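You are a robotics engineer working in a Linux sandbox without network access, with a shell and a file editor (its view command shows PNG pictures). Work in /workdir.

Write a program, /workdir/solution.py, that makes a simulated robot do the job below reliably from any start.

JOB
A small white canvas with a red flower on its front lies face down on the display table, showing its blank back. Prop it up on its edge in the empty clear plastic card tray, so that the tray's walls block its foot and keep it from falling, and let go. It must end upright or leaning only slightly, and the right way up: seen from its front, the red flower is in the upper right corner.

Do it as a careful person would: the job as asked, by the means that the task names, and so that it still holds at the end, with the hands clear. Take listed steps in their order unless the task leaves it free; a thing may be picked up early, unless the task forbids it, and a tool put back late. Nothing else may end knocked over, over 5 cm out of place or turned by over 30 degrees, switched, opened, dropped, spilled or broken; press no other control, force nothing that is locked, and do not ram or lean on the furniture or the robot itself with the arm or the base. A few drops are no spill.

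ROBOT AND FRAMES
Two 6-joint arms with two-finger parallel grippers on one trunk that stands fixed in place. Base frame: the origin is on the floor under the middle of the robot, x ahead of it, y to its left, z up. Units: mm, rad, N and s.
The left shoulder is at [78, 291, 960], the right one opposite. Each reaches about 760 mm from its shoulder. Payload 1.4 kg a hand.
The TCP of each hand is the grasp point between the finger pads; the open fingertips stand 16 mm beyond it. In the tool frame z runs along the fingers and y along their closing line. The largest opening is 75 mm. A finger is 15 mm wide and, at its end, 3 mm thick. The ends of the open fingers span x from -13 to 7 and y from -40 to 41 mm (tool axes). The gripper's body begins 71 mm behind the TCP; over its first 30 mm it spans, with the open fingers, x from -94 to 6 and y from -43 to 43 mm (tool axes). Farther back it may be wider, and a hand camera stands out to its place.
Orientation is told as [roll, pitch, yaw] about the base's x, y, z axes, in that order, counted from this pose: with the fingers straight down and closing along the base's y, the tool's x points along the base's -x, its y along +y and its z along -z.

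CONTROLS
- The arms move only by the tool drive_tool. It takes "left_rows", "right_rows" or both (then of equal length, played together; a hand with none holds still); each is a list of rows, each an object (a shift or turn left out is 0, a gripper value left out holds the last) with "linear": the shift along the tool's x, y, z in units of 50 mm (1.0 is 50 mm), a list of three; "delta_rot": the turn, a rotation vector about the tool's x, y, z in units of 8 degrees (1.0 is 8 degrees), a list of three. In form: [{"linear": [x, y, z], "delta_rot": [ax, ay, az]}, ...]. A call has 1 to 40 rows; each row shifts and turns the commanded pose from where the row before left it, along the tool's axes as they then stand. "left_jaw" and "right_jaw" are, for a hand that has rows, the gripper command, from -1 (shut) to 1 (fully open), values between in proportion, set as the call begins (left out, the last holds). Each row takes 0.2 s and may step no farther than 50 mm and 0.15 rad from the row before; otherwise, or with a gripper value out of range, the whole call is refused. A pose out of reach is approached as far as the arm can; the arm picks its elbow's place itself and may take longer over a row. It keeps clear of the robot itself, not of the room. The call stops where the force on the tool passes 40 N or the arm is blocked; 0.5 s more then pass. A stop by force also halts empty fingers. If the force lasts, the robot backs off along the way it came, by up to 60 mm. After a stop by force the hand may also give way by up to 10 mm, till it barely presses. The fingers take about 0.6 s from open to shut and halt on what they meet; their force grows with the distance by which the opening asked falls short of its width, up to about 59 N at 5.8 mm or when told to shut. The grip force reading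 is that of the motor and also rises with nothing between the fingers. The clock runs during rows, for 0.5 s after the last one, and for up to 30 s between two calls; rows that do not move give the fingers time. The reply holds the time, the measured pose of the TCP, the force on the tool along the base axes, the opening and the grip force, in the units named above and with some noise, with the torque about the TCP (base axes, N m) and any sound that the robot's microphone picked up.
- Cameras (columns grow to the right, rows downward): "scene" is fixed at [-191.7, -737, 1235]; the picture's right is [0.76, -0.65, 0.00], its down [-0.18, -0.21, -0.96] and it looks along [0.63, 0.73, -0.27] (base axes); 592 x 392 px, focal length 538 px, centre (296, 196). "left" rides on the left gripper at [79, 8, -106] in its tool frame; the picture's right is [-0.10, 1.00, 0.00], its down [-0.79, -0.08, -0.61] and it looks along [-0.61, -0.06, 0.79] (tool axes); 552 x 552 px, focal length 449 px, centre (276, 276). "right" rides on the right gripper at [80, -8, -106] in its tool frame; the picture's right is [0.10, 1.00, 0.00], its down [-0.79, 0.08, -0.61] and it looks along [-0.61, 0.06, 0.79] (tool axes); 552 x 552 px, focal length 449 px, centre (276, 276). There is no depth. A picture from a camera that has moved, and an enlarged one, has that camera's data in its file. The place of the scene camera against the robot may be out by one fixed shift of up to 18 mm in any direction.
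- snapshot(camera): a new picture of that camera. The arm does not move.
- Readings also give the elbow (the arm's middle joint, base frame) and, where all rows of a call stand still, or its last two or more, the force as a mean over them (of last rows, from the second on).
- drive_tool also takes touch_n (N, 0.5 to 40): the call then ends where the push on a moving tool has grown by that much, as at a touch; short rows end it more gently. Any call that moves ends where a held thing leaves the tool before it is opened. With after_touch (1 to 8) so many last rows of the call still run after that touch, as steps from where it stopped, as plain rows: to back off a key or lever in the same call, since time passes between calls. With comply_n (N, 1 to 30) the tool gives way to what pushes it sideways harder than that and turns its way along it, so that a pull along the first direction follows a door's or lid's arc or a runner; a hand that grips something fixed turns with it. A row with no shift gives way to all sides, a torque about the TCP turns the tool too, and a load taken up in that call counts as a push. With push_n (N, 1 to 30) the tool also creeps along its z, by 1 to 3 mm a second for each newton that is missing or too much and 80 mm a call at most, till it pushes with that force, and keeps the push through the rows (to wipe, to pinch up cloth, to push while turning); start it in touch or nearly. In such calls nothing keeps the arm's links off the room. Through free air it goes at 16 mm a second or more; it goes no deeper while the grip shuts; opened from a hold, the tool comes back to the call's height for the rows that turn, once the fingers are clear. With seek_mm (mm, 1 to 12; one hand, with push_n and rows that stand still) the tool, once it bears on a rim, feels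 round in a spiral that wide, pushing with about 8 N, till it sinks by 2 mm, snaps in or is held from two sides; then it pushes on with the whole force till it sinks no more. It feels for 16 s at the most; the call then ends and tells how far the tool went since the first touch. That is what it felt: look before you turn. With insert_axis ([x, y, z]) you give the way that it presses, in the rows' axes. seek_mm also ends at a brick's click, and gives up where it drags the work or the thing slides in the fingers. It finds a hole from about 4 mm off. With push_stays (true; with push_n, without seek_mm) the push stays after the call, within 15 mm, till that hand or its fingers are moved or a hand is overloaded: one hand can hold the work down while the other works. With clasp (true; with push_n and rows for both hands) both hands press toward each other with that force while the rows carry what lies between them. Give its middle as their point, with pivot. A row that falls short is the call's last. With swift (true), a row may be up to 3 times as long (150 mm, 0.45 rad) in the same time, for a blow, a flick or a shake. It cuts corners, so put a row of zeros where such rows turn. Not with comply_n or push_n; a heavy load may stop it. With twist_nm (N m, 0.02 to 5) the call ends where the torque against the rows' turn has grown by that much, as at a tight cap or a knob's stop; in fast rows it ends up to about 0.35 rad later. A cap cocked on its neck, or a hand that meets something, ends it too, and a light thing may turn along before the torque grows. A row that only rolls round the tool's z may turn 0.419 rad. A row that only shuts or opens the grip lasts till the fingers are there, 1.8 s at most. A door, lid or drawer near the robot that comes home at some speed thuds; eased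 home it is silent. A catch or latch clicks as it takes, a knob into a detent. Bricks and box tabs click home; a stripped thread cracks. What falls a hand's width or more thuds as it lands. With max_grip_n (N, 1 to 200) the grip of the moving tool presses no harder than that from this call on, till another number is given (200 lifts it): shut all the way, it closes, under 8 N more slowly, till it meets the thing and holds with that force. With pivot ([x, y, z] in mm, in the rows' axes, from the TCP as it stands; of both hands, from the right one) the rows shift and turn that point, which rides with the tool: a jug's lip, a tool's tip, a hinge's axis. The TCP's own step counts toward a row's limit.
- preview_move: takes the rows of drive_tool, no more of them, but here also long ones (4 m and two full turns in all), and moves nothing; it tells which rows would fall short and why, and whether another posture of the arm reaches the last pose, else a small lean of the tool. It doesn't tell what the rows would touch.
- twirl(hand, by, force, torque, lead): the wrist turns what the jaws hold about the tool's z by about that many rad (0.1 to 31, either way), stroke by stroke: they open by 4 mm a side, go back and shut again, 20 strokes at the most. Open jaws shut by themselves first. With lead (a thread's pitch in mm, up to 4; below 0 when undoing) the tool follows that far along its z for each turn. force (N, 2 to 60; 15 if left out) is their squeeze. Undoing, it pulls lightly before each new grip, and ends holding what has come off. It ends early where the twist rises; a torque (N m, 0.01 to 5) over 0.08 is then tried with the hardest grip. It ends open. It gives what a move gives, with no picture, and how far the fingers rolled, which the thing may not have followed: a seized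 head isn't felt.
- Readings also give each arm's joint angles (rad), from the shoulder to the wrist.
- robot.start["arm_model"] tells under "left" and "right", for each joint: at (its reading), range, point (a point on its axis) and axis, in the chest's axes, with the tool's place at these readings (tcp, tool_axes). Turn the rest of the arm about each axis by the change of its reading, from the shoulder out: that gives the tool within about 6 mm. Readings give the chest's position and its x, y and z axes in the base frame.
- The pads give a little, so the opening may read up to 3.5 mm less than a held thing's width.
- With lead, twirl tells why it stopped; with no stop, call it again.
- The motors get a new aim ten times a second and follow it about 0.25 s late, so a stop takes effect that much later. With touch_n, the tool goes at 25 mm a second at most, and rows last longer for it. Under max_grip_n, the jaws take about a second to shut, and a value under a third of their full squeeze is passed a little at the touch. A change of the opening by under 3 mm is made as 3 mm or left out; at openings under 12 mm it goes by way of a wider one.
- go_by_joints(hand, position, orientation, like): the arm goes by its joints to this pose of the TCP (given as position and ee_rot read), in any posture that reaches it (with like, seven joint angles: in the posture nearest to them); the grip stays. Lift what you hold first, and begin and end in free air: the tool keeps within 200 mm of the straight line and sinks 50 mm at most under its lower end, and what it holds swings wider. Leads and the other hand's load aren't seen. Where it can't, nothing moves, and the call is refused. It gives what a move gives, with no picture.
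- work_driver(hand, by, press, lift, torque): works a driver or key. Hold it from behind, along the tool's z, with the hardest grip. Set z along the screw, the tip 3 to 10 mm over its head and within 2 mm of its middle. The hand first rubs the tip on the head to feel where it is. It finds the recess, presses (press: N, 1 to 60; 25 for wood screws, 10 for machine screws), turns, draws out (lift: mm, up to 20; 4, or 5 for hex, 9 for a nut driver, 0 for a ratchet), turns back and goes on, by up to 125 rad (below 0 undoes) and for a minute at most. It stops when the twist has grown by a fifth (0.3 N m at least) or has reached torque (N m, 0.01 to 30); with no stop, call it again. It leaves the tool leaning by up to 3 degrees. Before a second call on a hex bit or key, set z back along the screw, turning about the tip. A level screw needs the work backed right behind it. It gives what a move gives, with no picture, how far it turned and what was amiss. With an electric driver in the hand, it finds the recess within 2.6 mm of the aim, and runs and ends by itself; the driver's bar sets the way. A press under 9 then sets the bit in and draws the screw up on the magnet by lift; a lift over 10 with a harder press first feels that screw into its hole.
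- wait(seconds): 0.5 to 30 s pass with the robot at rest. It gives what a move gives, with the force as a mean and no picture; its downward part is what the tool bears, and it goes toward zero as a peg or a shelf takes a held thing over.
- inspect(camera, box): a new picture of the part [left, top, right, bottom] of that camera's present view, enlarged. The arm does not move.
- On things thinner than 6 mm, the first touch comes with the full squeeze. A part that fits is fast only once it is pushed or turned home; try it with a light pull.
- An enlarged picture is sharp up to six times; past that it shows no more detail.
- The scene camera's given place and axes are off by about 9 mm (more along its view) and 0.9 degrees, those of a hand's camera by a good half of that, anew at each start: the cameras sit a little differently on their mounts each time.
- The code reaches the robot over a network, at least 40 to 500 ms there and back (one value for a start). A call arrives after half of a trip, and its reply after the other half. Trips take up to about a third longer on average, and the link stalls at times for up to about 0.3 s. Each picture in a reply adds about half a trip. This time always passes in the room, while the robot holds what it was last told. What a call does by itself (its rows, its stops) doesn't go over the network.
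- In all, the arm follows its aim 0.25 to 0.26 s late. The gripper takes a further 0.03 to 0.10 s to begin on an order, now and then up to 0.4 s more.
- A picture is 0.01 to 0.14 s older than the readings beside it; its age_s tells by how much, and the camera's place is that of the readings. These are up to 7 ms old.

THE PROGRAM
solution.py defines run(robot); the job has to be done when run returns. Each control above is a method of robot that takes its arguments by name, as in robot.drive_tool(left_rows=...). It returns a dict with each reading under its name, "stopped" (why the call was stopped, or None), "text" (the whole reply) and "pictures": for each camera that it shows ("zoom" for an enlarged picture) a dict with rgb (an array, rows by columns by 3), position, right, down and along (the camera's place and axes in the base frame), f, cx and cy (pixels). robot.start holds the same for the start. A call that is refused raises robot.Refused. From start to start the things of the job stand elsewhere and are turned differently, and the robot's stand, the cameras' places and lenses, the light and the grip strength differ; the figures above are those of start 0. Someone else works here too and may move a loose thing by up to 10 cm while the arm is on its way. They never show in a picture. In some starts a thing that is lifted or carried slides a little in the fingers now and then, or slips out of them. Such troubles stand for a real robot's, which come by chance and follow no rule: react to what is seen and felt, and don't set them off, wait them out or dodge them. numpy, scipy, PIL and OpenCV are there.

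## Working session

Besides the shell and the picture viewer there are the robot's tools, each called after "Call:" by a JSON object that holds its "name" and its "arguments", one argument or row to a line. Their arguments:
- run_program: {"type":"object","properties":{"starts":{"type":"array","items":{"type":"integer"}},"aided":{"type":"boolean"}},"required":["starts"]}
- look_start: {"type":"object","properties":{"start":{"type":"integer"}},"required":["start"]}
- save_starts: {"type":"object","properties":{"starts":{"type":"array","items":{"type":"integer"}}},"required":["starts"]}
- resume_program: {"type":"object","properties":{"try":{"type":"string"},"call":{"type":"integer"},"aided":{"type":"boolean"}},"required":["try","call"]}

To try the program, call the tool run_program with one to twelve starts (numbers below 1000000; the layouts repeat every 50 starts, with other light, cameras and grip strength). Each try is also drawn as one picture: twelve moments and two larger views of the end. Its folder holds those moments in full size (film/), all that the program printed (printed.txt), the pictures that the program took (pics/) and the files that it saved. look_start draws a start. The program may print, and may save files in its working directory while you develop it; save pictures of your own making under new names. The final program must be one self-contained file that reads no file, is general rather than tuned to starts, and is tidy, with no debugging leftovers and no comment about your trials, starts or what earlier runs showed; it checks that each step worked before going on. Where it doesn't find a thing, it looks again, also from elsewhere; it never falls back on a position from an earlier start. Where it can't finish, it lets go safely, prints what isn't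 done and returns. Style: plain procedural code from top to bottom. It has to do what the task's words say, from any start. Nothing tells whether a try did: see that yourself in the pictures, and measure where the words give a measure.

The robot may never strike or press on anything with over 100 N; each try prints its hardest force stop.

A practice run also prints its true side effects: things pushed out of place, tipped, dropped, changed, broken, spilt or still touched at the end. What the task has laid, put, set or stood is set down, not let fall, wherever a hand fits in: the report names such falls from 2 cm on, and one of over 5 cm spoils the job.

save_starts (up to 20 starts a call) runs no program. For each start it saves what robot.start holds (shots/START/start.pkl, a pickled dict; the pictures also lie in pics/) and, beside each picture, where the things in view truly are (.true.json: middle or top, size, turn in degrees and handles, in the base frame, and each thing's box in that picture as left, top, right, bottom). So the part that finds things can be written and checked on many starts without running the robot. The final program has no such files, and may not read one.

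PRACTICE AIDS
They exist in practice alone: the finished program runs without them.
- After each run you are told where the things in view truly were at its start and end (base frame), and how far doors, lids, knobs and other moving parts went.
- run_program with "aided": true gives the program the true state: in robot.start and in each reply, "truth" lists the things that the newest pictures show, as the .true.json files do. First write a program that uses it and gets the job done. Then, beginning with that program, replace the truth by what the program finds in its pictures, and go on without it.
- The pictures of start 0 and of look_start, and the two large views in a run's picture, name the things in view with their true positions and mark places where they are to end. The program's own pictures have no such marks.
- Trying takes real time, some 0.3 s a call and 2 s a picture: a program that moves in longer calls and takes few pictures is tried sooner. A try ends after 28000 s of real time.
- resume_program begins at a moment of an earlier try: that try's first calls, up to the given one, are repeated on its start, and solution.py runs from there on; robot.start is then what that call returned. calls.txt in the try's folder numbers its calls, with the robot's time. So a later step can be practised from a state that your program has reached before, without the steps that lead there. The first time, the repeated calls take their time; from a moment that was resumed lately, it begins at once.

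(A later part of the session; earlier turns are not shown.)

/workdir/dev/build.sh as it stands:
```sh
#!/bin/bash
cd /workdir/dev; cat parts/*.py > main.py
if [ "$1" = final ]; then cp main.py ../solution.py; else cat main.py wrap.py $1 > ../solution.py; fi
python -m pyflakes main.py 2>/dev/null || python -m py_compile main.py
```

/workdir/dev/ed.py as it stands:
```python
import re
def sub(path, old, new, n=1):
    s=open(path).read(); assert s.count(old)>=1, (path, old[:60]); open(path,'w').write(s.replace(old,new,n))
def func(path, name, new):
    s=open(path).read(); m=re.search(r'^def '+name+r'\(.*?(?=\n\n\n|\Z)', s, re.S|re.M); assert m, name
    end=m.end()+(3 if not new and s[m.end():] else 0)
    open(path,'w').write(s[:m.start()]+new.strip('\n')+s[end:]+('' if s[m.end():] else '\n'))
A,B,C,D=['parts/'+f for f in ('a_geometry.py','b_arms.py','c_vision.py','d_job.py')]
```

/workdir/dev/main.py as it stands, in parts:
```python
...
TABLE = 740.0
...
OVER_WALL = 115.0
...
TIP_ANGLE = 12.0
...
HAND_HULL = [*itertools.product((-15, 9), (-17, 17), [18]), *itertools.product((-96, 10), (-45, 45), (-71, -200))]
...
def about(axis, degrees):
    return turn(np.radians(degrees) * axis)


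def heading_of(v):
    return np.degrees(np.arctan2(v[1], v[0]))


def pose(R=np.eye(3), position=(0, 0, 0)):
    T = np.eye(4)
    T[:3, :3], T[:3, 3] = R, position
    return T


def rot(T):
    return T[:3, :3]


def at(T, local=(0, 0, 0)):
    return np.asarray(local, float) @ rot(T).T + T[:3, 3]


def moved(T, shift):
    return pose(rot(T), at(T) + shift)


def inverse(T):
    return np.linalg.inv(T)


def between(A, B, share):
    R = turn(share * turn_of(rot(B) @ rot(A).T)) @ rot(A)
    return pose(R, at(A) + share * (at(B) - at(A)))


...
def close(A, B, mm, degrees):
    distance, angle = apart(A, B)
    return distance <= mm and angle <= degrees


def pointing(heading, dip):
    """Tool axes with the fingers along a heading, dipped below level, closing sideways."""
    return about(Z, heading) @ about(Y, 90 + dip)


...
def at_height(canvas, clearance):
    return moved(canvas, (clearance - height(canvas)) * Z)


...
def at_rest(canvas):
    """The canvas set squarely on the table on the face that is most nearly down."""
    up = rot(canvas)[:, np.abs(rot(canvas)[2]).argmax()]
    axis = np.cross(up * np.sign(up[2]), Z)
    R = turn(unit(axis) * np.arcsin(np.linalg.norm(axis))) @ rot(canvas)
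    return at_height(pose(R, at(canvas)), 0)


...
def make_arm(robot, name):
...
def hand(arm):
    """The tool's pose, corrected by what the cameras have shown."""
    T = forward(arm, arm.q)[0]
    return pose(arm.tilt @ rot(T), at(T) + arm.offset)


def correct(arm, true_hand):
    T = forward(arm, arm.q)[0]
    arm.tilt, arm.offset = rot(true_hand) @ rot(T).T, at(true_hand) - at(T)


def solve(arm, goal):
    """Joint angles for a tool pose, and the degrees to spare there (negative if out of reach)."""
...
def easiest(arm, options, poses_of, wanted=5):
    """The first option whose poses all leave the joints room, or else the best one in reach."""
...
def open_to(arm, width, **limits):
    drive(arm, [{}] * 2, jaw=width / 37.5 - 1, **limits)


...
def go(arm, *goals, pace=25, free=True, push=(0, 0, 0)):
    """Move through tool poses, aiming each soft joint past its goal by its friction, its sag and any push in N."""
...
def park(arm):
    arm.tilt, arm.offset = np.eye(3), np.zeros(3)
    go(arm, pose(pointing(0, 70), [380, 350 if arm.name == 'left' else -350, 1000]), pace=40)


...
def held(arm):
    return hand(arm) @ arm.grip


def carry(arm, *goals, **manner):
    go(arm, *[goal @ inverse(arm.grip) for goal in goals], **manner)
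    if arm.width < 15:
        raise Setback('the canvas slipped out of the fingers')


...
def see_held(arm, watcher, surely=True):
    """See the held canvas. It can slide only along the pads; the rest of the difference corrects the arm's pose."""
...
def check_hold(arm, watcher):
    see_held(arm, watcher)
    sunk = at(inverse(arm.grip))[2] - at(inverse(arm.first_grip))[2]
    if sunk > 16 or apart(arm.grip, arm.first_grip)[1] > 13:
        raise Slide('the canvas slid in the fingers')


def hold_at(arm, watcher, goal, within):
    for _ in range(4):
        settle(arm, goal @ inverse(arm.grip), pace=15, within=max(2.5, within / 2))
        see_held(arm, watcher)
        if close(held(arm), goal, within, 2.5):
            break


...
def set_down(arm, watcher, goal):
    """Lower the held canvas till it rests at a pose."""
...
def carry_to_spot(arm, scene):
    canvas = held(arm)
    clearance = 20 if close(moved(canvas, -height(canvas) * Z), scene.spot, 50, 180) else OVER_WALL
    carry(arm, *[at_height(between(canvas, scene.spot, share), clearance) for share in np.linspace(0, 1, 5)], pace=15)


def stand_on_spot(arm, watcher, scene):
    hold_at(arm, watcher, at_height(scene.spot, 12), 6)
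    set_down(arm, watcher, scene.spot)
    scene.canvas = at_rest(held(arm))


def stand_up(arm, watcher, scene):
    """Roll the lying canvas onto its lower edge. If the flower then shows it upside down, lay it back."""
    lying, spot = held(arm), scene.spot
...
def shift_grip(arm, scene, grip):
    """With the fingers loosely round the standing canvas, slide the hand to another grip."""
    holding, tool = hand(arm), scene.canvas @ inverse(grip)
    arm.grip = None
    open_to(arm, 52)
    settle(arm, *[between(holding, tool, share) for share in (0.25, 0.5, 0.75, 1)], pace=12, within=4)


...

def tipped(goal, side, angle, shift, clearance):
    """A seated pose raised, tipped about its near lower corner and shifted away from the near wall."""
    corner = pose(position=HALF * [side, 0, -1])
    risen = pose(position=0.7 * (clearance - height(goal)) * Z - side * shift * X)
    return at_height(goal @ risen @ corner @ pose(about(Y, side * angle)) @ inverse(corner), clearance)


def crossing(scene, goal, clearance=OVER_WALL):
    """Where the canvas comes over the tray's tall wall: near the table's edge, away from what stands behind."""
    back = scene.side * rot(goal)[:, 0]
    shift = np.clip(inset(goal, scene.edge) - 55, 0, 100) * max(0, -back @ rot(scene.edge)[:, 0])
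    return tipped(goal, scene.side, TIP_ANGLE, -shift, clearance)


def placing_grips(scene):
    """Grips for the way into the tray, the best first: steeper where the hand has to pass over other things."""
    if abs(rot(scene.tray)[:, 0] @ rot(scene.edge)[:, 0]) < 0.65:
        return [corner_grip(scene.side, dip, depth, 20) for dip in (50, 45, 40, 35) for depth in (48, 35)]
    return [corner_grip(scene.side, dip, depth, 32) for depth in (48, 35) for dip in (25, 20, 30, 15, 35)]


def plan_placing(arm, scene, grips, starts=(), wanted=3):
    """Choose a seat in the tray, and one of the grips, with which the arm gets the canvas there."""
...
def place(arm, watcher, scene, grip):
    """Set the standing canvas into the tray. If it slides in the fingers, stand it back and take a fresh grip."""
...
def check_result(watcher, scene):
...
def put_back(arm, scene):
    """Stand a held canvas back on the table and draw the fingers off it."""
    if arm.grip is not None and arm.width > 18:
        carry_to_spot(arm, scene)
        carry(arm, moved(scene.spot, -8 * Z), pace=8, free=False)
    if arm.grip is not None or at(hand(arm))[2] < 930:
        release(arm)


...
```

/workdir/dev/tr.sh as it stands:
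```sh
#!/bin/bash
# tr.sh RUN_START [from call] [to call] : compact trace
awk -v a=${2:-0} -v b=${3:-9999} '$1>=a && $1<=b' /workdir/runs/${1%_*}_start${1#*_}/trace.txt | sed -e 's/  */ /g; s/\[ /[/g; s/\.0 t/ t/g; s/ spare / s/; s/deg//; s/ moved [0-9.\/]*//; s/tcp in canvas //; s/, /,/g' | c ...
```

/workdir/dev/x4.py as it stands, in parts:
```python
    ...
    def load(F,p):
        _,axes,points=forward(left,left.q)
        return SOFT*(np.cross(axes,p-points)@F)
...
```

```bash
cd /workdir/dev; ./tr.sh 052_284 30 50 | grep "EDGE\|level\|FIT T\|chose" | cut -c1-70; grep chose ../runs/052_start284/trace.txt | head -12 | tail -4; cat > mk11.py <<'EOF'
import pickle,base64
from main import *
st=pickle.load(open('/workdir/shots/284/start.pkl','rb'))
L=pickle.load(open('/workdir/runs/052_start284/log.pkl','rb'))
rb=SimpleNamespace(start=st)
left,right=make_arm(rb,'left'),make_arm(rb,'right')
e=[e for e in L if e[0]=='fit' and e[1]==69][0]
A=np.c_[np.array(HAND_HULL,float),np.ones(len(HAND_HULL))];M=np.linalg.lstsq(A,e[8],rcond=None)[0];H=pose(M[:3].T,M[3])
for arm in left,right:
    g=[x for x in L if x[0]=='go' and x[2]==arm.name and x[1]<=68][-1]
    arm.q,arm.aim,arm.sag=g[4],g[5],g[6]
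    correct(arm,H if arm is right else e[3].pose@inverse(arm.camera))
    arm.robot=None; arm.lens={k:arm.lens[k] for k in('f','cx','cy')}
right.grip=right.first_grip=inverse(H)@e[5][0]; right.width=24.4
spot=at_rest([x for x in L if x[0]=='fit' and x[1]==59][-1][4][0])
tray=[x for x in L if x[0]=='fit' and x[2]=='T' and x[1]<60][-1][4][0]
side=float(np.sign(at(inverse(right.grip))[0]))
edge=pose(about(Z,4),[*(at(spot)[:2]-[50,3]),TABLE])
scene=SimpleNamespace(top=Y,tray=tray,edge=edge,spot=spot,canvas=spot,side=side)
print(side,spot.round(2),tray.round(2))
open('x11.py','w').write(f'''
import base64
def _run(robot):
    left,right,scene=_pk.loads(base64.b64decode({base64.b64encode(pickle.dumps((left,right,scene)))!r}))
    for arm in left,right: arm.robot=robot; arm.lens['rgb']=np.zeros((552,552,3),np.uint8)
    _, grip = plan_placing(right, scene, placing_grips(scene), (scene.spot, tipped(scene.spot, scene.side, TIP_ANGLE, 0, OVER_WALL)), 7)
    try: check_hold(right,left)
    except Slide: print('slide')
    carry_to_spot(right, scene)
    stand_on_spot(right, left, scene)
    shift_grip(right, scene, grip)
    place(right, left, scene, grip)
    park(right)
    check_result(left, scene)
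    print('done')
''')
EOF
```

```text
 39 90.1 level [627.8 37.4 752.5 hx10.6 upy- t0.0] tilt [-0.4 -2.7 -0.
 39 90.1 EDGE [605.6 35.6 740.0 hx4.5 upz+ t0.0] inset 22.2
 42 96.7 level [643.2 32.4 752.5 hx9.8 upy- t0.0] tilt [0. -6. -0.] of
 42 96.7 FIT T [777.6 -48.1 742.3 hx5.1 upz+ t0.3] score 0.67 | C=[622
 43 96.7 FIT T [777.2 -47.6 742.2 hx5.0 upz+ t0.4] score 1.12 | C=[622
 43 96.7 chose (0,-8,0,8)
 43 96.7 chose 10
 16  39.0    chose (12, np.float64(35.0), -20)
 27  64.1    chose (12, np.float64(35.0), -10)
 43  96.7    chose (0, -8, 0, 8)
 43  96.7    chose 10
```

```bash
cd /workdir/dev; python mk11.py | head -3; ./build.sh x11.py
```

```text
-1.0 [[ 9.9000e-01 -1.7000e-01  0.0000e+00  6.7084e+02]
 [ 1.7000e-01  9.9000e-01  0.0000e+00  4.2260e+01]
 [ 0.0000e+00  0.0000e+00  1.0000e+00  8.0101e+02]
```

Call:
{"name": "resume_program", "arguments": {
  "try": "052_start284",
  "call": 68,
  "aided": true
}}

```text
start 284: the program ran to its end; ended at 158 s after 1 calls; force stops 0; side effects: canvas red flower is still touched; picture: runs/054_start284/film.png
truly, at the start (base frame, mm): red flower canvas middle [642.0, 31.0, 752.0], turned -180.0 degrees; right card tray top [751.0, -60.0, 742.0], turned 1.0 degrees; wire flower middle [630.0, 466.0, 771.0], turned -102.0 degrees; black loop flower middle [664.0, -363.0, 836.0], turned -89.0 degrees; contact card bundle middle [661.0, -239.0, 773.0], turned -104.0 degrees; business card stand middle [661.0, -239.0, 760.0], turned -104.0 degrees
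truly, at the end (base frame, mm): red flower canvas middle [607.0, 33.0, 858.0], turned -172.0 degrees; right card tray top [751.0, -60.0, 742.0], turned 1.0 degrees; workshop flyer pad middle [743.0, 202.0, 887.0], turned -95.0 degrees; clipboard middle [746.0, 202.0, 889.0], turned -95.0 degrees; right acrylic card tray middle [751.0, -60.0, 785.0], turned 1.0 degrees; clipboard clip middle [788.0, 199.0, 1015.0], turned to -1.1 degrees (shut -3.0, open 25.0); wire easel middle [759.0, 201.0, 834.0], turned -95.0 degrees; wire flower middle [680.0, 369.0, 762.0], turned -90.0 degrees; wire flower middle [630.0, 466.0, 771.0], turned -102.0 degrees; white dahlia bouquet middle [888.0, -86.0, 988.0], turned -90.0 degrees; picture sign middle [714.0, -252.0, 826.0], turned -104.0 degrees; contact card bundle middle [661.0, -239.0, 773.0], turned -104.0 degrees; business card stand middle [661.0, -239.0, 760.0], turned -104.0 degrees; ribbed blue vase middle [900.0, -106.0, 863.0], turned -90.0 degrees; potted scarlet roses middle [685.0, 559.0, 813.0], turned -90.0 degrees; green flower card middle [875.0, 439.0, 1019.0], turned -90.0 degrees
truly, parts that move: clipboard clip turns from -3 (shut) to 25 (open) degrees: -1.1 at the start, -1.1 to -1.1 on the way, -1.1 at the end
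slide
FAILED Setback('a pose is out of reach of the right arm')
```

```bash
cd /workdir/dev; ./tr.sh 054_284 | grep held; cat > t6.py <<'EOF'
import pickle
from main import *
st=pickle.load(open('/workdir/shots/284/start.pkl','rb'))
arm=make_arm(SimpleNamespace(start=st),'right')
for x,y in ((550,-20),(550,80),(600,-20),(600,35),(600,80)):
    print(x,y,[round(solve(arm,pose(pointing(h,d),[x,y,875]))[1]) for h in (0,6) for d in (-10,-20,-25,-30,-35,-40,-50)])
EOF
python t6.py
```

```text
 1 0.0 held h 39.5 [-51.6 0.3 68.8] dip -37.7 corr [-0.2 -0. 4.6] [33.2 -1.9 -5.8]
550 -20 [-5, -33, -47, -64, -85, -112, -169, -6, -34, -50, -67, -90, -119, -167]
550 80 [9, -10, -20, -29, -37, -43, -36, 8, -11, -21, -31, -41, -49, -58]
600 -20 [5, -16, -27, -39, -51, -64, -104, 4, -17, -29, -41, -54, -68, -119]
600 35 [11, -5, -15, -23, -30, -36, -33, 10, -6, -16, -25, -33, -40, -40]
600 80 [18, 3, -3, -8, -10, -17, -45, 16, 2, -5, -11, -16, -15, -37]
```

```bash
cd /workdir/dev; cat > /tmp/e.py <<'EOF'
from ed import *
func(D,'carry_to_spot','''def landing(arm, scene):
    """The canvas on its spot: on its edge, or on its far corner if it has swung too far for the wrist to right it."""
    options = [tipped(scene.spot, -scene.side, angle, 0, 0) for angle in range(0, 45, 4)]
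    return easiest(arm, options, lambda canvas: [at_height(canvas, 15) @ inverse(arm.grip)], 2)


def carry_to_spot(arm, scene):
    canvas, goal = held(arm), landing(arm, scene)
    clearance = 20 if close(at_height(canvas, 0), goal, 60, 180) else OVER_WALL
    carry(arm, *[at_height(between(canvas, goal, share), clearance) for share in np.linspace(0, 1, 5)], pace=15)


def rock_upright(arm, watcher, scene):
    """Let a canvas that stands on a corner turn between lightly shut fingers till it stands on its edge."""
    canvas, R = held(arm), rot(hand(arm))
    tilt = np.degrees(np.arccos(canvas[2, 2]))
    arc = [tipped(canvas, -scene.side, -share * tilt, 0, -4) for share in (0.25, 0.5, 0.75, 1)]
    open_to(arm, 0, max_grip_n=8)
    go(arm, *[pose(R, at(stage @ inverse(arm.grip))) for stage in arc], pace=8, free=False)
    arm.grip = inverse(hand(arm)) @ at_rest(arc[-1])
    see_held(arm, watcher, surely=False)
''')
func(D,'stand_on_spot','''def stand_on_spot(arm, watcher, scene):
    goal = landing(arm, scene)
    hold_at(arm, watcher, at_height(goal, 12), 6)
    set_down(arm, watcher, goal)
    if goal[2, 2] < 0.995:
        rock_upright(arm, watcher, scene)
    scene.canvas = at_rest(held(arm))
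''')
sub(D,'moved(scene.spot, -8 * Z), pace=8','moved(landing(arm, scene), -8 * Z), pace=8')
# move tipped() to the geometry part
s=open(D).read(); i=s.index('def tipped('); j=s.index('def crossing('); t=s[i:j]; open(D,'w').write(s[:i]+s[j:])
t=t.replace('"""A seated pose raised, tipped about its near lower corner and shifted away from the near wall."""','"""A standing canvas raised, tipped about its lower corner on one side and shifted toward the other side."""')
s=open(A).read().rstrip('\n')+'\n\n\n'+t; open(A,'w').write(s.rstrip('\n')+'\n\n\n')
EOF
tail -c 120 parts/a_geometry.py | cat -A | tail -4; PYTHONPATH=. python /tmp/e.py; ./build.sh x11.py; grep -n -B4 -A1 "^# Arms" main.py | cat -A | cut -c1-60
```

```text
    R = turn(unit(axis) * np.arcsin(np.linalg.norm(axis))) @ rot(canvas)$
    return at_height(pose(R, at(canvas)), 0)$
$
$
145-    risen = pose(position=0.7 * (clearance - height(goal
146-    return at_height(goal @ risen @ corner @ pose(about(
147-$
148-$
149:# Arms$
150-$
```

Call:
{"name": "resume_program", "arguments": {
  "try": "052_start284",
  "call": 68,
  "aided": true
}}

```text
start 284: the program ran to its end; ended at 192 s after 11 calls; force stops 0; side effects: canvas red flower is still touched; picture: runs/055_start284/film.png
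truly, at the start (base frame, mm): red flower canvas middle [642.0, 31.0, 752.0], turned -180.0 degrees; right card tray top [751.0, -60.0, 742.0], turned 1.0 degrees; wire flower middle [630.0, 466.0, 771.0], turned -102.0 degrees; black loop flower middle [664.0, -363.0, 836.0], turned -89.0 degrees; contact card bundle middle [661.0, -239.0, 773.0], turned -104.0 degrees; business card stand middle [661.0, -239.0, 760.0], turned -104.0 degrees
truly, at the end (base frame, mm): red flower canvas middle [673.0, 40.0, 814.0], turned -174.0 degrees; right card tray top [751.0, -60.0, 742.0], turned 1.0 degrees; right acrylic card tray middle [751.0, -60.0, 785.0], turned 1.0 degrees; workshop flyer pad middle [743.0, 202.0, 887.0], turned -95.0 degrees; clipboard middle [746.0, 202.0, 889.0], turned -95.0 degrees; wire easel middle [759.0, 201.0, 834.0], turned -95.0 degrees; clipboard clip middle [788.0, 199.0, 1015.0], turned to -1.1 degrees (shut -3.0, open 25.0); contact card bundle middle [661.0, -239.0, 773.0], turned -104.0 degrees; picture sign middle [714.0, -252.0, 826.0], turned -104.0 degrees; ribbed blue vase middle [900.0, -106.0, 863.0], turned -90.0 degrees; business card stand middle [661.0, -239.0, 760.0], turned -104.0 degrees; white dahlia bouquet middle [888.0, -86.0, 988.0], turned -90.0 degrees; potted scarlet roses middle [685.0, 559.0, 813.0], turned -90.0 degrees; green flower card middle [875.0, 439.0, 1019.0], turned -90.0 degrees; yellow daisy sprig middle [998.0, 55.0, 897.0], turned -89.0 degrees; slim clear vase middle [1010.0, 41.0, 797.0], turned -90.0 degrees
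truly, parts that move: clipboard clip turns from -3 (shut) to 25 (open) degrees: -1.1 at the start, -1.1 to -1.1 on the way, -1.1 at the end
slide
FAILED Setback('a pose is out of reach of the right arm')
```

```bash
cd /workdir/dev; ./tr.sh 055_284 | grep -v "FIT C" | sed 's/ T=.*//' | cut -c1-140
```

```text
 0 0.0 > plan_placing
 0 0.0 chose (0,-4,0,1)
 1 0.0 held h 39.4 [-51.5 0.3 69. ] dip -37.6 corr [-0.2 -0. 4.9] [33.2 -2. -5.8]
 1 0.0 > carry_to_spot
 2 179.5 go r [659.4 40.6 1009.1] err [0.9 -2.7 -0.4] 0.5 s14 w24.4 C=[671,42,932] y-174 t16
 2 179.5 > stand_on_spot
 3 182.2 go r [659.4 40.6 906. ] err [-0.8 1.8 0.7] 0.3 s3 w24.4 C=[671,42,829] y-174 t16
 4 182.2 held h 17.5 [-49.9 0.3 65.2] dip -36.3 corr [-2.6 -0.3 6.3] [32.6 1.4 -5.8]
 5 184.4 go r [659.9 40.7 901.9] err [-0. -0.1 1.8] 0.5 s4 w24.4 C=[671,40,825] y-174 t16
 6 184.4 held h 14.3 [-49.5 0.3 65.3] dip -36.1 corr [-2.8 -0.3 6.7] [32.3 3. -5.8]
 6 184.4 > set_down
 7 187.1 go r [660.3 40.7 885.9] err [0.6 -0.4 6.1] 1.0 s3 w24.4 C=[672,40,814] y-174 t16
 8 187.1 held h 2.5 [-49.9 0.3 65.6] dip -36.3 corr [-2.9 -0.3 6.8] [32.3 3.2 -5.8]
 9 189.6 go r [659.9 40.7 881.3] err [0.6 1.6 9. ] 1.1 s2 w24.4 C=[673,40,814] y-174 t16
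 10 189.6 held h 2.7 [-50.2 0.3 63.7] dip -36.0 corr [-3. -0.3 6.6] [32.6 1.6 -5.8]
 11 191.6 jaw r 0 -> 24.6 C=[673,40,814] y-174 t16
 11 191.6 EXC Setback('a pose is out of reach of the right arm') ['run','_run','stand_on_spot','rock_upright','go'] 
 11 191.6 end cpu 20.995986849 C=[673,40,814] y-174 t16
```

```bash
cd /workdir/dev; cat > /tmp/e.py <<'EOF'
from ed import *
func(D,'rock_upright','''def rock_upright(arm, watcher, scene):
    """Let a canvas that stands on a corner turn between lightly shut fingers till it stands on its edge."""
    canvas, holding = held(arm), hand(arm)
    upright = tipped(canvas, -scene.side, -np.degrees(np.arccos(canvas[2, 2])), 0, -3)
    tool = pose(pointing(heading_of(rot(holding)[:, 2]), 0), at(upright @ inverse(arm.grip)))
    open_to(arm, 0, max_grip_n=8)
    go(arm, between(holding, tool, 0.5), tool, pace=8, free=False)
    arm.grip = inverse(hand(arm)) @ at_rest(upright)
    see_held(arm, watcher, surely=False)
''')
sub(D,'''    clearance = 20 if close(at_height(canvas, 0), goal, 60, 180) else OVER_WALL
''','''    ahead, aside, _ = np.abs(at(inverse(scene.spot) @ canvas))
    clearance = 20 if ahead < 70 and aside < 40 else OVER_WALL
''')
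EOF
PYTHONPATH=. python /tmp/e.py; ./build.sh x11.py
```

```text
(no output)
```

Call:
{"name": "resume_program", "arguments": {
  "try": "052_start284",
  "call": 68,
  "aided": true
}}

```text
start 284: the program ran to its end; ended at 253 s after 50 calls; force stops 0; side effects: none; picture: runs/056_start284/film.png
truly, at the start (base frame, mm): red flower canvas middle [642.0, 31.0, 752.0], turned -180.0 degrees; right card tray top [751.0, -60.0, 742.0], turned 1.0 degrees; wire flower middle [630.0, 466.0, 771.0], turned -102.0 degrees; black loop flower middle [664.0, -363.0, 836.0], turned -89.0 degrees; contact card bundle middle [661.0, -239.0, 773.0], turned -104.0 degrees; business card stand middle [661.0, -239.0, 760.0], turned -104.0 degrees
truly, at the end (base frame, mm): red flower canvas middle [753.0, -67.0, 804.0], turned -179.0 degrees; right card tray top [750.0, -61.0, 742.0], turned 2.0 degrees; workshop flyer pad middle [743.0, 202.0, 887.0], turned -95.0 degrees; clipboard middle [746.0, 202.0, 889.0], turned -95.0 degrees; wire flower middle [680.0, 369.0, 762.0], turned -90.0 degrees; wire flower middle [630.0, 466.0, 771.0], turned -102.0 degrees; clipboard clip middle [788.0, 199.0, 1015.0], turned to -1.1 degrees (shut -3.0, open 25.0); black loop flower middle [664.0, -363.0, 836.0], turned -89.0 degrees; wire easel middle [759.0, 201.0, 834.0], turned -95.0 degrees; potted scarlet roses middle [685.0, 559.0, 813.0], turned -90.0 degrees; green flower card middle [875.0, 439.0, 1019.0], turned -90.0 degrees; contact card bundle middle [661.0, -239.0, 773.0], turned -104.0 degrees; small clear bottle middle [684.0, -388.0, 789.0], turned -90.0 degrees; picture sign middle [714.0, -252.0, 826.0], turned -104.0 degrees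; pink flower card middle [899.0, 381.0, 1107.0], turned -90.0 degrees; business card stand middle [661.0, -239.0, 760.0], turned -104.0 degrees
truly, parts that move: clipboard clip turns from -3 (shut) to 25 (open) degrees: -1.1 at the start, -1.1 to -1.1 on the way, -1.1 at the end; card spinner carousel turns from 0 (shut) to 360 (open) degrees: 0 at the start, 0 to 0 on the way, 0 at the end
slide
done
```

```bash
cd /workdir/dev; ./tr.sh 056_284 0 20 | grep -v "FIT C" | sed 's/ T=.*//' | cut -c1-120
```

```text
 0 0.0 > plan_placing
 0 0.0 chose (0,-4,0,1)
 1 0.0 held h 39.4 [-51.5 0.3 69. ] dip -37.6 corr [-0.2 -0. 4.9] [33.2 -2. -5.8]
 1 0.0 > carry_to_spot
 2 177.5 go r [659.4 40.6 914.1] err [0.7 -1.5 0.8] 0.2 s3 w24.4 C=[671,41,836] y-173 t16
 2 177.5 > stand_on_spot
 3 178.8 go r [659.4 40.6 906. ] err [-0.3 1.4 -0.3] 0.1 s3 w24.4 C=[672,41,828] y-174 t16
 4 178.8 held h 16.9 [-50.3 0.3 64.9] dip -36.3 corr [-2.5 -0.3 6.5] [32.7 1. -5.8]
 5 181.0 go r [659.4 40.6 901.8] err [0.1 -0.1 -0.5] 0.2 s4 w24.4 C=[671,39,824] y-174 t16
 6 181.0 held h 12.5 [-50.1 0.3 64.2] dip -36.0 corr [-2.9 -0.3 6.3] [32.6 1.5 -5.8]
 6 181.0 > set_down
 7 183.8 go r [659.4 40.6 885.1] err [-0.4 0.2 6.4] 1.0 s3 w24.4 C=[672,38,814] y-175 t16
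 8 183.8 held h 2.5 [-51.2 0.3 64.6] dip -36.2 corr [-2.9 -0.3 6.4] [32.8 -0. -5.8]
 9 185.8 jaw r 0 -> 24.6 C=[672,39,814] y-175 t16
 10 189.2 go r [622.2 33.2 862.8] err [2.7 1.5 11.7] 2.3 s26 w24.6 C=[650,36,803] y-175 t3
 11 189.2 held h 2.8 [-46.7 -1.3 67.9] dip -3.3 corr [-1.7 -0.2 5.5] [33.2 -2.5 -5.9]
 11 189.2 > shift_grip
 12 192.9 jaw r 52 -> 51.6 C=[649,37,801] y-175 t0
 13 195.7 go r [663.4 40.7 830.1] err [0.9 0.1 1.6] 0.5 s18 w51.6 C=[649,37,801] y-175 t0
 14 197.7 jaw r 0 -> 24.4 C=[649,39,801] y-175 t2
 15 198.8 > set_into_tray
 16 200.2 go r [664.3 40.8 856.7] err [-0.4 1. -0.3] 0.2 s18 w24.4 C=[649,39,824] y-175 t2
 17 200.2 held h 23.7 [-3.5 0.1 30.4] dip 20.6 corr [-0.5 -0.1 5.7] [33. -1.3 -5.9]
 18 202.9 go r [665.9 41.1 886.5] err [0.4 -0.7 -2.2] 0.3 s16 w24.4 C=[649,39,852] y-175 t1
 19 202.9 held h 53.3 [-2. 0. 29.9] dip 20.7 corr [-0.4 -0. 6.1] [32.6 1.4 -5.9]
 20 205.5 go r [657.6 39.9 921. ] err [-1.1 0. -2.6] 0.4 s19 w24.4 C=[645,33,882] y-176 t3
```

```bash
cd /workdir/dev; ./build.sh; awk 'length>120{print FILENAME": "FNR}' main.py; rm -rf parts_v8; cp -r parts parts_v8
```

```text
(no output)
```

Call:
{"name": "run_program", "arguments": {
  "starts": [256,284,267,297,258,264,271,290],
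  "aided": true
}}

```text
start 256: the program ran to its end; ended at 201 s after 90 calls; force stops 0; side effects: none; picture: runs/057_start256/film.png
truly, at the start (base frame, mm): red flower canvas middle [643.0, 81.0, 752.0], turned 180.0 degrees; right card tray top [686.0, -64.0, 742.0], turned -160.0 degrees
truly, at the end (base frame, mm): red flower canvas middle [686.0, -61.0, 804.0], turned -160.0 degrees; right card tray top [684.0, -64.0, 742.0], turned -160.0 degrees; workshop flyer pad middle [743.0, 252.0, 887.0], turned -95.0 degrees; clipboard middle [746.0, 252.0, 889.0], turned -95.0 degrees; clipboard clip middle [788.0, 249.0, 1015.0], turned to -1.1 degrees (shut -3.0, open 25.0); wire easel middle [759.0, 251.0, 834.0], turned -95.0 degrees; wire flower middle [680.0, 419.0, 762.0], turned -90.0 degrees; black loop flower middle [664.0, -313.0, 836.0], turned -89.0 degrees; green flower card middle [875.0, 489.0, 1019.0], turned -90.0 degrees; potted scarlet roses middle [685.0, 609.0, 813.0], turned -90.0 degrees; pink flower card middle [899.0, 431.0, 1107.0], turned -90.0 degrees; small clear bottle middle [684.0, -338.0, 789.0], turned -90.0 degrees; green and yellow flower card middle [954.0, 383.0, 1019.0], turned 30.0 degrees; contact card bundle middle [661.0, -189.0, 773.0], turned -104.0 degrees; picture sign middle [714.0, -202.0, 826.0], turned -104.0 degrees; card spinner carousel middle [945.0, 459.0, 1022.0], turned to 0.0 degrees (shut 0.0, open 360.0)
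truly, parts that move: clipboard clip turns from -3 (shut) to 25 (open) degrees: -1.1 at the start, -1.1 to -1.1 on the way, -1.1 at the end; card spinner carousel turns from 0 (shut) to 360 (open) degrees: 0 at the start, 0 to 0 on the way, 0 at the end
Done: the canvas stands upright in the tray.

start 284: the program ran to its end; ended at 211 s after 102 calls; force stops 0; side effects: none; picture: runs/057_start284/film.png
truly, at the start (base frame, mm): red flower canvas middle [642.0, 31.0, 752.0], turned -180.0 degrees; right card tray top [751.0, -60.0, 742.0], turned 1.0 degrees; wire flower middle [630.0, 466.0, 771.0], turned -102.0 degrees; black loop flower middle [664.0, -363.0, 836.0], turned -89.0 degrees; contact card bundle middle [661.0, -239.0, 773.0], turned -104.0 degrees; business card stand middle [661.0, -239.0, 760.0], turned -104.0 degrees
truly, at the end (base frame, mm): red flower canvas middle [751.0, -67.0, 804.0], turned 179.0 degrees; right card tray top [748.0, -61.0, 742.0], turned 0.0 degrees; workshop flyer pad middle [743.0, 202.0, 887.0], turned -95.0 degrees; clipboard middle [746.0, 202.0, 889.0], turned -95.0 degrees; wire flower middle [680.0, 369.0, 762.0], turned -90.0 degrees; wire flower middle [630.0, 466.0, 771.0], turned -102.0 degrees; clipboard clip middle [788.0, 199.0, 1015.0], turned to -1.1 degrees (shut -3.0, open 25.0); black loop flower middle [664.0, -363.0, 836.0], turned -89.0 degrees; wire easel middle [759.0, 201.0, 834.0], turned -95.0 degrees; potted scarlet roses middle [685.0, 559.0, 813.0], turned -90.0 degrees; green flower card middle [875.0, 439.0, 1019.0], turned -90.0 degrees; contact card bundle middle [661.0, -239.0, 773.0], turned -104.0 degrees; small clear bottle middle [684.0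, -388.0, 789.0], turned -90.0 degrees; picture sign middle [714.0, -252.0, 826.0], turned -104.0 degrees; pink flower card middle [899.0, 381.0, 1107.0], turned -90.0 degrees; business card stand middle [661.0, -239.0, 760.0], turned -104.0 degrees
truly, parts that move: clipboard clip turns from -3 (shut) to 25 (open) degrees: -1.1 at the start, -1.1 to -1.1 on the way, -1.1 at the end
Setback: the canvas slid in the fingers.
Done: the canvas stands upright in the tray.

start 267: the program ran to its end; ended at 196 s after 84 calls; force stops 0; side effects: none; picture: runs/057_start267/film.png
truly, at the start (base frame, mm): red flower canvas middle [592.0, -19.0, 752.0], turned 180.0 degrees; right card tray top [622.0, -149.0, 742.0], turned -19.0 degrees; black loop flower middle [614.0, -413.0, 836.0], turned -89.0 degrees; contact card bundle middle [611.0, -289.0, 773.0], turned -104.0 degrees; picture sign middle [664.0, -302.0, 826.0], turned -104.0 degrees; right acrylic card tray middle [622.0, -149.0, 785.0], turned -19.0 degrees; business card stand middle [611.0, -289.0, 760.0], turned -104.0 degrees; small clear bottle middle [634.0, -438.0, 789.0], turned -90.0 degrees
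truly, at the end (base frame, mm): red flower canvas middle [617.0, -150.0, 804.0], turned 162.0 degrees; right card tray top [617.0, -147.0, 742.0], turned -19.0 degrees; workshop flyer pad middle [693.0, 152.0, 887.0], turned -95.0 degrees; clipboard middle [696.0, 152.0, 889.0], turned -95.0 degrees; black loop flower middle [614.0, -413.0, 836.0], turned -89.0 degrees; clipboard clip middle [738.0, 149.0, 1015.0], turned to -1.1 degrees (shut -3.0, open 25.0); wire flower middle [630.0, 319.0, 762.0], turned -90.0 degrees; wire flower middle [580.0, 416.0, 771.0], turned -102.0 degrees; wire easel middle [709.0, 151.0, 834.0], turned -95.0 degrees; contact card bundle middle [611.0, -289.0, 773.0], turned -104.0 degrees; picture sign middle [664.0, -302.0, 826.0], turned -104.0 degrees; business card stand middle [611.0, -289.0, 760.0], turned -104.0 degrees; small clear bottle middle [634.0, -438.0, 789.0], turned -90.0 degrees; green flower card middle [825.0, 389.0, 1019.0], turned -90.0 degrees; potted scarlet roses middle [635.0, 509.0, 813.0], turned -90.0 degrees; pink flower card middle [849.0, 331.0, 1107.0], turned -90.0 degrees
truly, parts that move: clipboard clip turns from -3 (shut) to 25 (open) degrees: -1.1 at the start, -1.1 to -1.1 on the way, -1.1 at the end
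Done: the canvas stands upright in the tray.

start 297: the program ran to its end; ended at 223 s after 100 calls; force stops 0; side effects: none; picture: runs/057_start297/film.png
truly, at the start (base frame, mm): red flower canvas middle [592.0, 31.0, 752.0], turned -180.0 degrees; right card tray top [701.0, -60.0, 742.0], turned 1.0 degrees; contact card bundle middle [611.0, -239.0, 773.0], turned -104.0 degrees; black loop flower middle [614.0, -363.0, 836.0], turned -89.0 degrees; picture sign middle [664.0, -252.0, 826.0], turned -104.0 degrees; workshop flyer pad middle [693.0, 202.0, 887.0], turned -95.0 degrees; business card stand middle [611.0, -239.0, 760.0], turned -104.0 degrees; clipboard middle [697.0, 202.0, 889.0], turned -95.0 degrees; clipboard clip middle [738.0, 199.0, 1015.0], turned to -1.1 degrees (shut -3.0, open 25.0); wire easel middle [709.0, 201.0, 834.0], turned -95.0 degrees
truly, at the end (base frame, mm): red flower canvas middle [704.0, -68.0, 804.0], turned -179.0 degrees; right card tray top [701.0, -61.0, 742.0], turned 1.0 degrees; workshop flyer pad middle [693.0, 202.0, 887.0], turned -95.0 degrees; clipboard middle [696.0, 202.0, 889.0], turned -95.0 degrees; clipboard clip middle [738.0, 199.0, 1015.0], turned to -1.1 degrees (shut -3.0, open 25.0); wire flower middle [630.0, 369.0, 762.0], turned -90.0 degrees; black loop flower middle [614.0, -363.0, 836.0], turned -89.0 degrees; wire easel middle [709.0, 201.0, 834.0], turned -95.0 degrees; wire flower middle [580.0, 466.0, 771.0], turned -102.0 degrees; green flower card middle [825.0, 439.0, 1019.0], turned -90.0 degrees; potted scarlet roses middle [635.0, 559.0, 813.0], turned -90.0 degrees; contact card bundle middle [611.0, -239.0, 773.0], turned -104.0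 degrees; picture sign middle [664.0, -252.0, 826.0], turned -104.0 degrees; small clear bottle middle [634.0, -388.0, 789.0], turned -90.0 degrees; pink flower card middle [849.0, 381.0, 1107.0], turned -90.0 degrees; business card stand middle [611.0, -239.0, 760.0], turned -104.0 degrees
truly, parts that move: clipboard clip turns from -3 (shut) to 25 (open) degrees: -1.1 at the start, -1.1 to -1.1 on the way, -1.1 at the end
Setback: the canvas slid in the fingers.
Done: the canvas stands upright in the tray.

start 258: the program ran to its end; ended at 204 s after 86 calls; force stops 0; side effects: none; picture: runs/057_start258/film.png
truly, at the start (base frame, mm): red flower canvas middle [593.0, 31.0, 752.0], turned 180.0 degrees; right card tray top [641.0, -109.0, 742.0], turned 177.0 degrees; black loop flower middle [614.0, -363.0, 836.0], turned -89.0 degrees; contact card bundle middle [611.0, -239.0, 773.0], turned -104.0 degrees; picture sign middle [664.0, -252.0, 826.0], turned -104.0 degrees; business card stand middle [611.0, -239.0, 760.0], turned -104.0 degrees; right acrylic card tray middle [641.0, -109.0, 785.0], turned 177.0 degrees; small clear bottle middle [634.0, -388.0, 789.0], turned -90.0 degrees
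truly, at the end (base frame, mm): red flower canvas middle [638.0, -103.0, 804.0], turned 176.0 degrees; right card tray top [636.0, -108.0, 742.0], turned 176.0 degrees; black loop flower middle [614.0, -363.0, 836.0], turned -89.0 degrees; workshop flyer pad middle [693.0, 202.0, 887.0], turned -95.0 degrees; clipboard middle [696.0, 202.0, 889.0], turned -95.0 degrees; wire flower middle [630.0, 369.0, 762.0], turned -90.0 degrees; wire flower middle [580.0, 466.0, 771.0], turned -102.0 degrees; wire easel middle [709.0, 201.0, 834.0], turned -95.0 degrees; contact card bundle middle [611.0, -239.0, 773.0], turned -104.0 degrees; picture sign middle [664.0, -252.0, 826.0], turned -104.0 degrees; small clear bottle middle [634.0, -388.0, 789.0], turned -90.0 degrees; business card stand middle [611.0, -239.0, 760.0], turned -104.0 degrees; potted scarlet roses middle [635.0, 559.0, 813.0], turned -90.0 degrees; mixed rose bunch middle [773.0, -366.0, 955.0], turned -90.0 degrees; green flower card middle [825.0, 439.0, 1019.0], turned -90.0 degrees; pink flower card middle [849.0, 381.0, 1107.0], turned -90.0 degrees
truly, parts that move: clipboard clip turns from -3 (shut) to 25 (open) degrees: -1.1 at the start, -1.1 to -1.1 on the way, -1.1 at the end
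Done: the canvas stands upright in the tray.

start 264: the program ran to its end; ended at 177 s after 88 calls; force stops 0; side effects: none; picture: runs/057_start264/film.png
truly, at the start (base frame, mm): red flower canvas middle [643.0, 31.0, 752.0], turned 180.0 degrees; right card tray top [661.0, -133.0, 742.0], turned 1.0 degrees; right acrylic card tray middle [661.0, -133.0, 785.0], turned 1.0 degrees; contact card bundle middle [661.0, -239.0, 773.0], turned -104.0 degrees; black loop flower middle [664.0, -363.0, 836.0], turned -89.0 degrees; business card stand middle [661.0, -239.0, 760.0], turned -104.0 degrees; picture sign middle [714.0, -252.0, 826.0], turned -104.0 degrees
truly, at the end (base frame, mm): red flower canvas middle [658.0, -130.0, 804.0], turned 180.0 degrees; right card tray top [655.0, -134.0, 742.0], turned 0.0 degrees; workshop flyer pad middle [743.0, 202.0, 887.0], turned -95.0 degrees; clipboard middle [746.0, 202.0, 889.0], turned -95.0 degrees; clipboard clip middle [788.0, 199.0, 1015.0], turned to -1.1 degrees (shut -3.0, open 25.0); wire easel middle [759.0, 201.0, 834.0], turned -95.0 degrees; black loop flower middle [664.0, -363.0, 836.0], turned -89.0 degrees; contact card bundle middle [661.0, -239.0, 773.0], turned -104.0 degrees; small clear bottle middle [684.0, -388.0, 789.0], turned -90.0 degrees; picture sign middle [714.0, -252.0, 826.0], turned -104.0 degrees; business card stand middle [661.0, -239.0, 760.0], turned -104.0 degrees; right acrylic card tray middle [655.0, -134.0, 785.0], turned 0.0 degrees; mixed rose bunch middle [823.0, -366.0, 955.0], turned -90.0 degrees
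truly, parts that move: clipboard clip turns from -3 (shut) to 25 (open) degrees: -1.1 at the start, -1.1 to -1.1 on the way, -1.1 at the end; card spinner carousel turns from 0 (shut) to 360 (open) degrees: 0 at the start, 0 to 0 on the way, 0 at the end
Done: the canvas stands upright in the tray.

start 271: the program ran to its end; ended at 183 s after 84 calls; force stops 0; side effects: none; picture: runs/057_start271/film.png
truly, at the start (base frame, mm): red flower canvas middle [593.0, 31.0, 752.0], turned 180.0 degrees; right card tray top [634.0, -110.0, 742.0], turned 151.0 degrees; black loop flower middle [614.0, -363.0, 836.0], turned -89.0 degrees; contact card bundle middle [611.0, -239.0, 773.0], turned -104.0 degrees; workshop flyer pad middle [693.0, 202.0, 887.0], turned -95.0 degrees; clipboard middle [697.0, 202.0, 889.0], turned -95.0 degrees; picture sign middle [664.0, -252.0, 826.0], turned -104.0 degrees; business card stand middle [611.0, -239.0, 760.0], turned -104.0 degrees; right acrylic card tray middle [634.0, -110.0, 785.0], turned 151.0 degrees; clipboard clip middle [738.0, 199.0, 1015.0], turned to -1.1 degrees (shut -3.0, open 25.0); wire easel middle [709.0, 201.0, 834.0], turned -95.0 degrees
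truly, at the end (base frame, mm): red flower canvas middle [637.0, -103.0, 804.0], turned 152.0 degrees; right card tray top [631.0, -107.0, 742.0], turned 152.0 degrees; workshop flyer pad middle [693.0, 202.0, 887.0], turned -95.0 degrees; clipboard middle [696.0, 202.0, 889.0], turned -95.0 degrees; black loop flower middle [614.0, -363.0, 836.0], turned -89.0 degrees; clipboard clip middle [738.0, 199.0, 1015.0], turned to -1.1 degrees (shut -3.0, open 25.0); wire flower middle [630.0, 369.0, 762.0], turned -90.0 degrees; wire flower middle [580.0, 466.0, 771.0], turned -102.0 degrees; wire easel middle [709.0, 201.0, 834.0], turned -95.0 degrees; contact card bundle middle [611.0, -239.0, 773.0], turned -104.0 degrees; small clear bottle middle [634.0, -388.0, 789.0], turned -90.0 degrees; picture sign middle [664.0, -252.0, 826.0], turned -104.0 degrees; potted scarlet roses middle [635.0, 559.0, 813.0], turned -90.0 degrees; business card stand middle [611.0, -239.0, 760.0], turned -104.0 degrees; pink flower card middle [849.0, 381.0, 1107.0], turned -90.0 degrees; teal flower card middle [849.0, 381.0, 867.0], turned -90.0 degrees
truly, parts that move: clipboard clip turns from -3 (shut) to 25 (open) degrees: -1.1 at the start, -1.1 to -1.1 on the way, -1.1 at the end
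Done: the canvas stands upright in the tray.

start 290: the program ran to its end; ended at 209 s after 87 calls; force stops 0; side effects: none; picture: runs/057_start290/film.png
truly, at the start (base frame, mm): red flower canvas middle [592.0, 81.0, 752.0], turned -180.0 degrees; right card tray top [701.0, -10.0, 742.0], turned 1.0 degrees; black loop flower middle [614.0, -313.0, 836.0], turned -89.0 degrees; contact card bundle middle [611.0, -189.0, 773.0], turned -104.0 degrees; picture sign middle [664.0, -202.0, 826.0], turned -104.0 degrees; business card stand middle [611.0, -189.0, 760.0], turned -104.0 degrees; workshop flyer pad middle [693.0, 252.0, 887.0], turned -95.0 degrees; clipboard middle [697.0, 252.0, 889.0], turned -95.0 degrees
truly, at the end (base frame, mm): red flower canvas middle [701.0, -16.0, 804.0], turned -180.0 degrees; right card tray top [699.0, -11.0, 742.0], turned 1.0 degrees; workshop flyer pad middle [693.0, 252.0, 887.0], turned -95.0 degrees; clipboard middle [696.0, 252.0, 889.0], turned -95.0 degrees; black loop flower middle [614.0, -313.0, 836.0], turned -89.0 degrees; wire easel middle [709.0, 251.0, 834.0], turned -95.0 degrees; small clear bottle middle [634.0, -338.0, 789.0], turned -90.0 degrees; pink flower card middle [849.0, 431.0, 1107.0], turned -90.0 degrees; contact card bundle middle [611.0, -189.0, 773.0], turned -104.0 degrees; picture sign middle [664.0, -202.0, 826.0], turned -104.0 degrees; business card stand middle [611.0, -189.0, 760.0], turned -104.0 degrees; green and yellow flower card middle [904.0, 383.0, 1019.0], turned 30.0 degrees; card spinner carousel middle [895.0, 459.0, 1022.0], turned to 0.0 degrees (shut 0.0, open 360.0); mixed rose bunch middle [773.0, -316.0, 955.0], turned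 -90.0 degrees; purple flower card middle [825.0, 489.0, 1220.0], turned -90.0 degrees; pink and red flower card middle [894.0, 513.0, 1107.0], turned 150.0 degrees
truly, parts that move: clipboard clip turns from -3 (shut) to 25 (open) degrees: -1.1 at the start, -1.1 to -1.1 on the way, -1.1 at the end; card spinner carousel turns from 0 (shut) to 360 (open) degrees: 0 at the start, 0 to 0 on the way, 0 at the end
Done: the canvas stands upright in the tray.
```

```bash
cd /workdir/dev; grep -h "MOVED\|!!\|SETBACK" ../runs/057_*/trace.txt | cut -c1-100; ./build.sh final; cmp main.py ../solution.py && wc -l ../solution.py; grep -n "open(\|truth\|pickle" ../solution.py
```

```text
1201 ../solution.py
```

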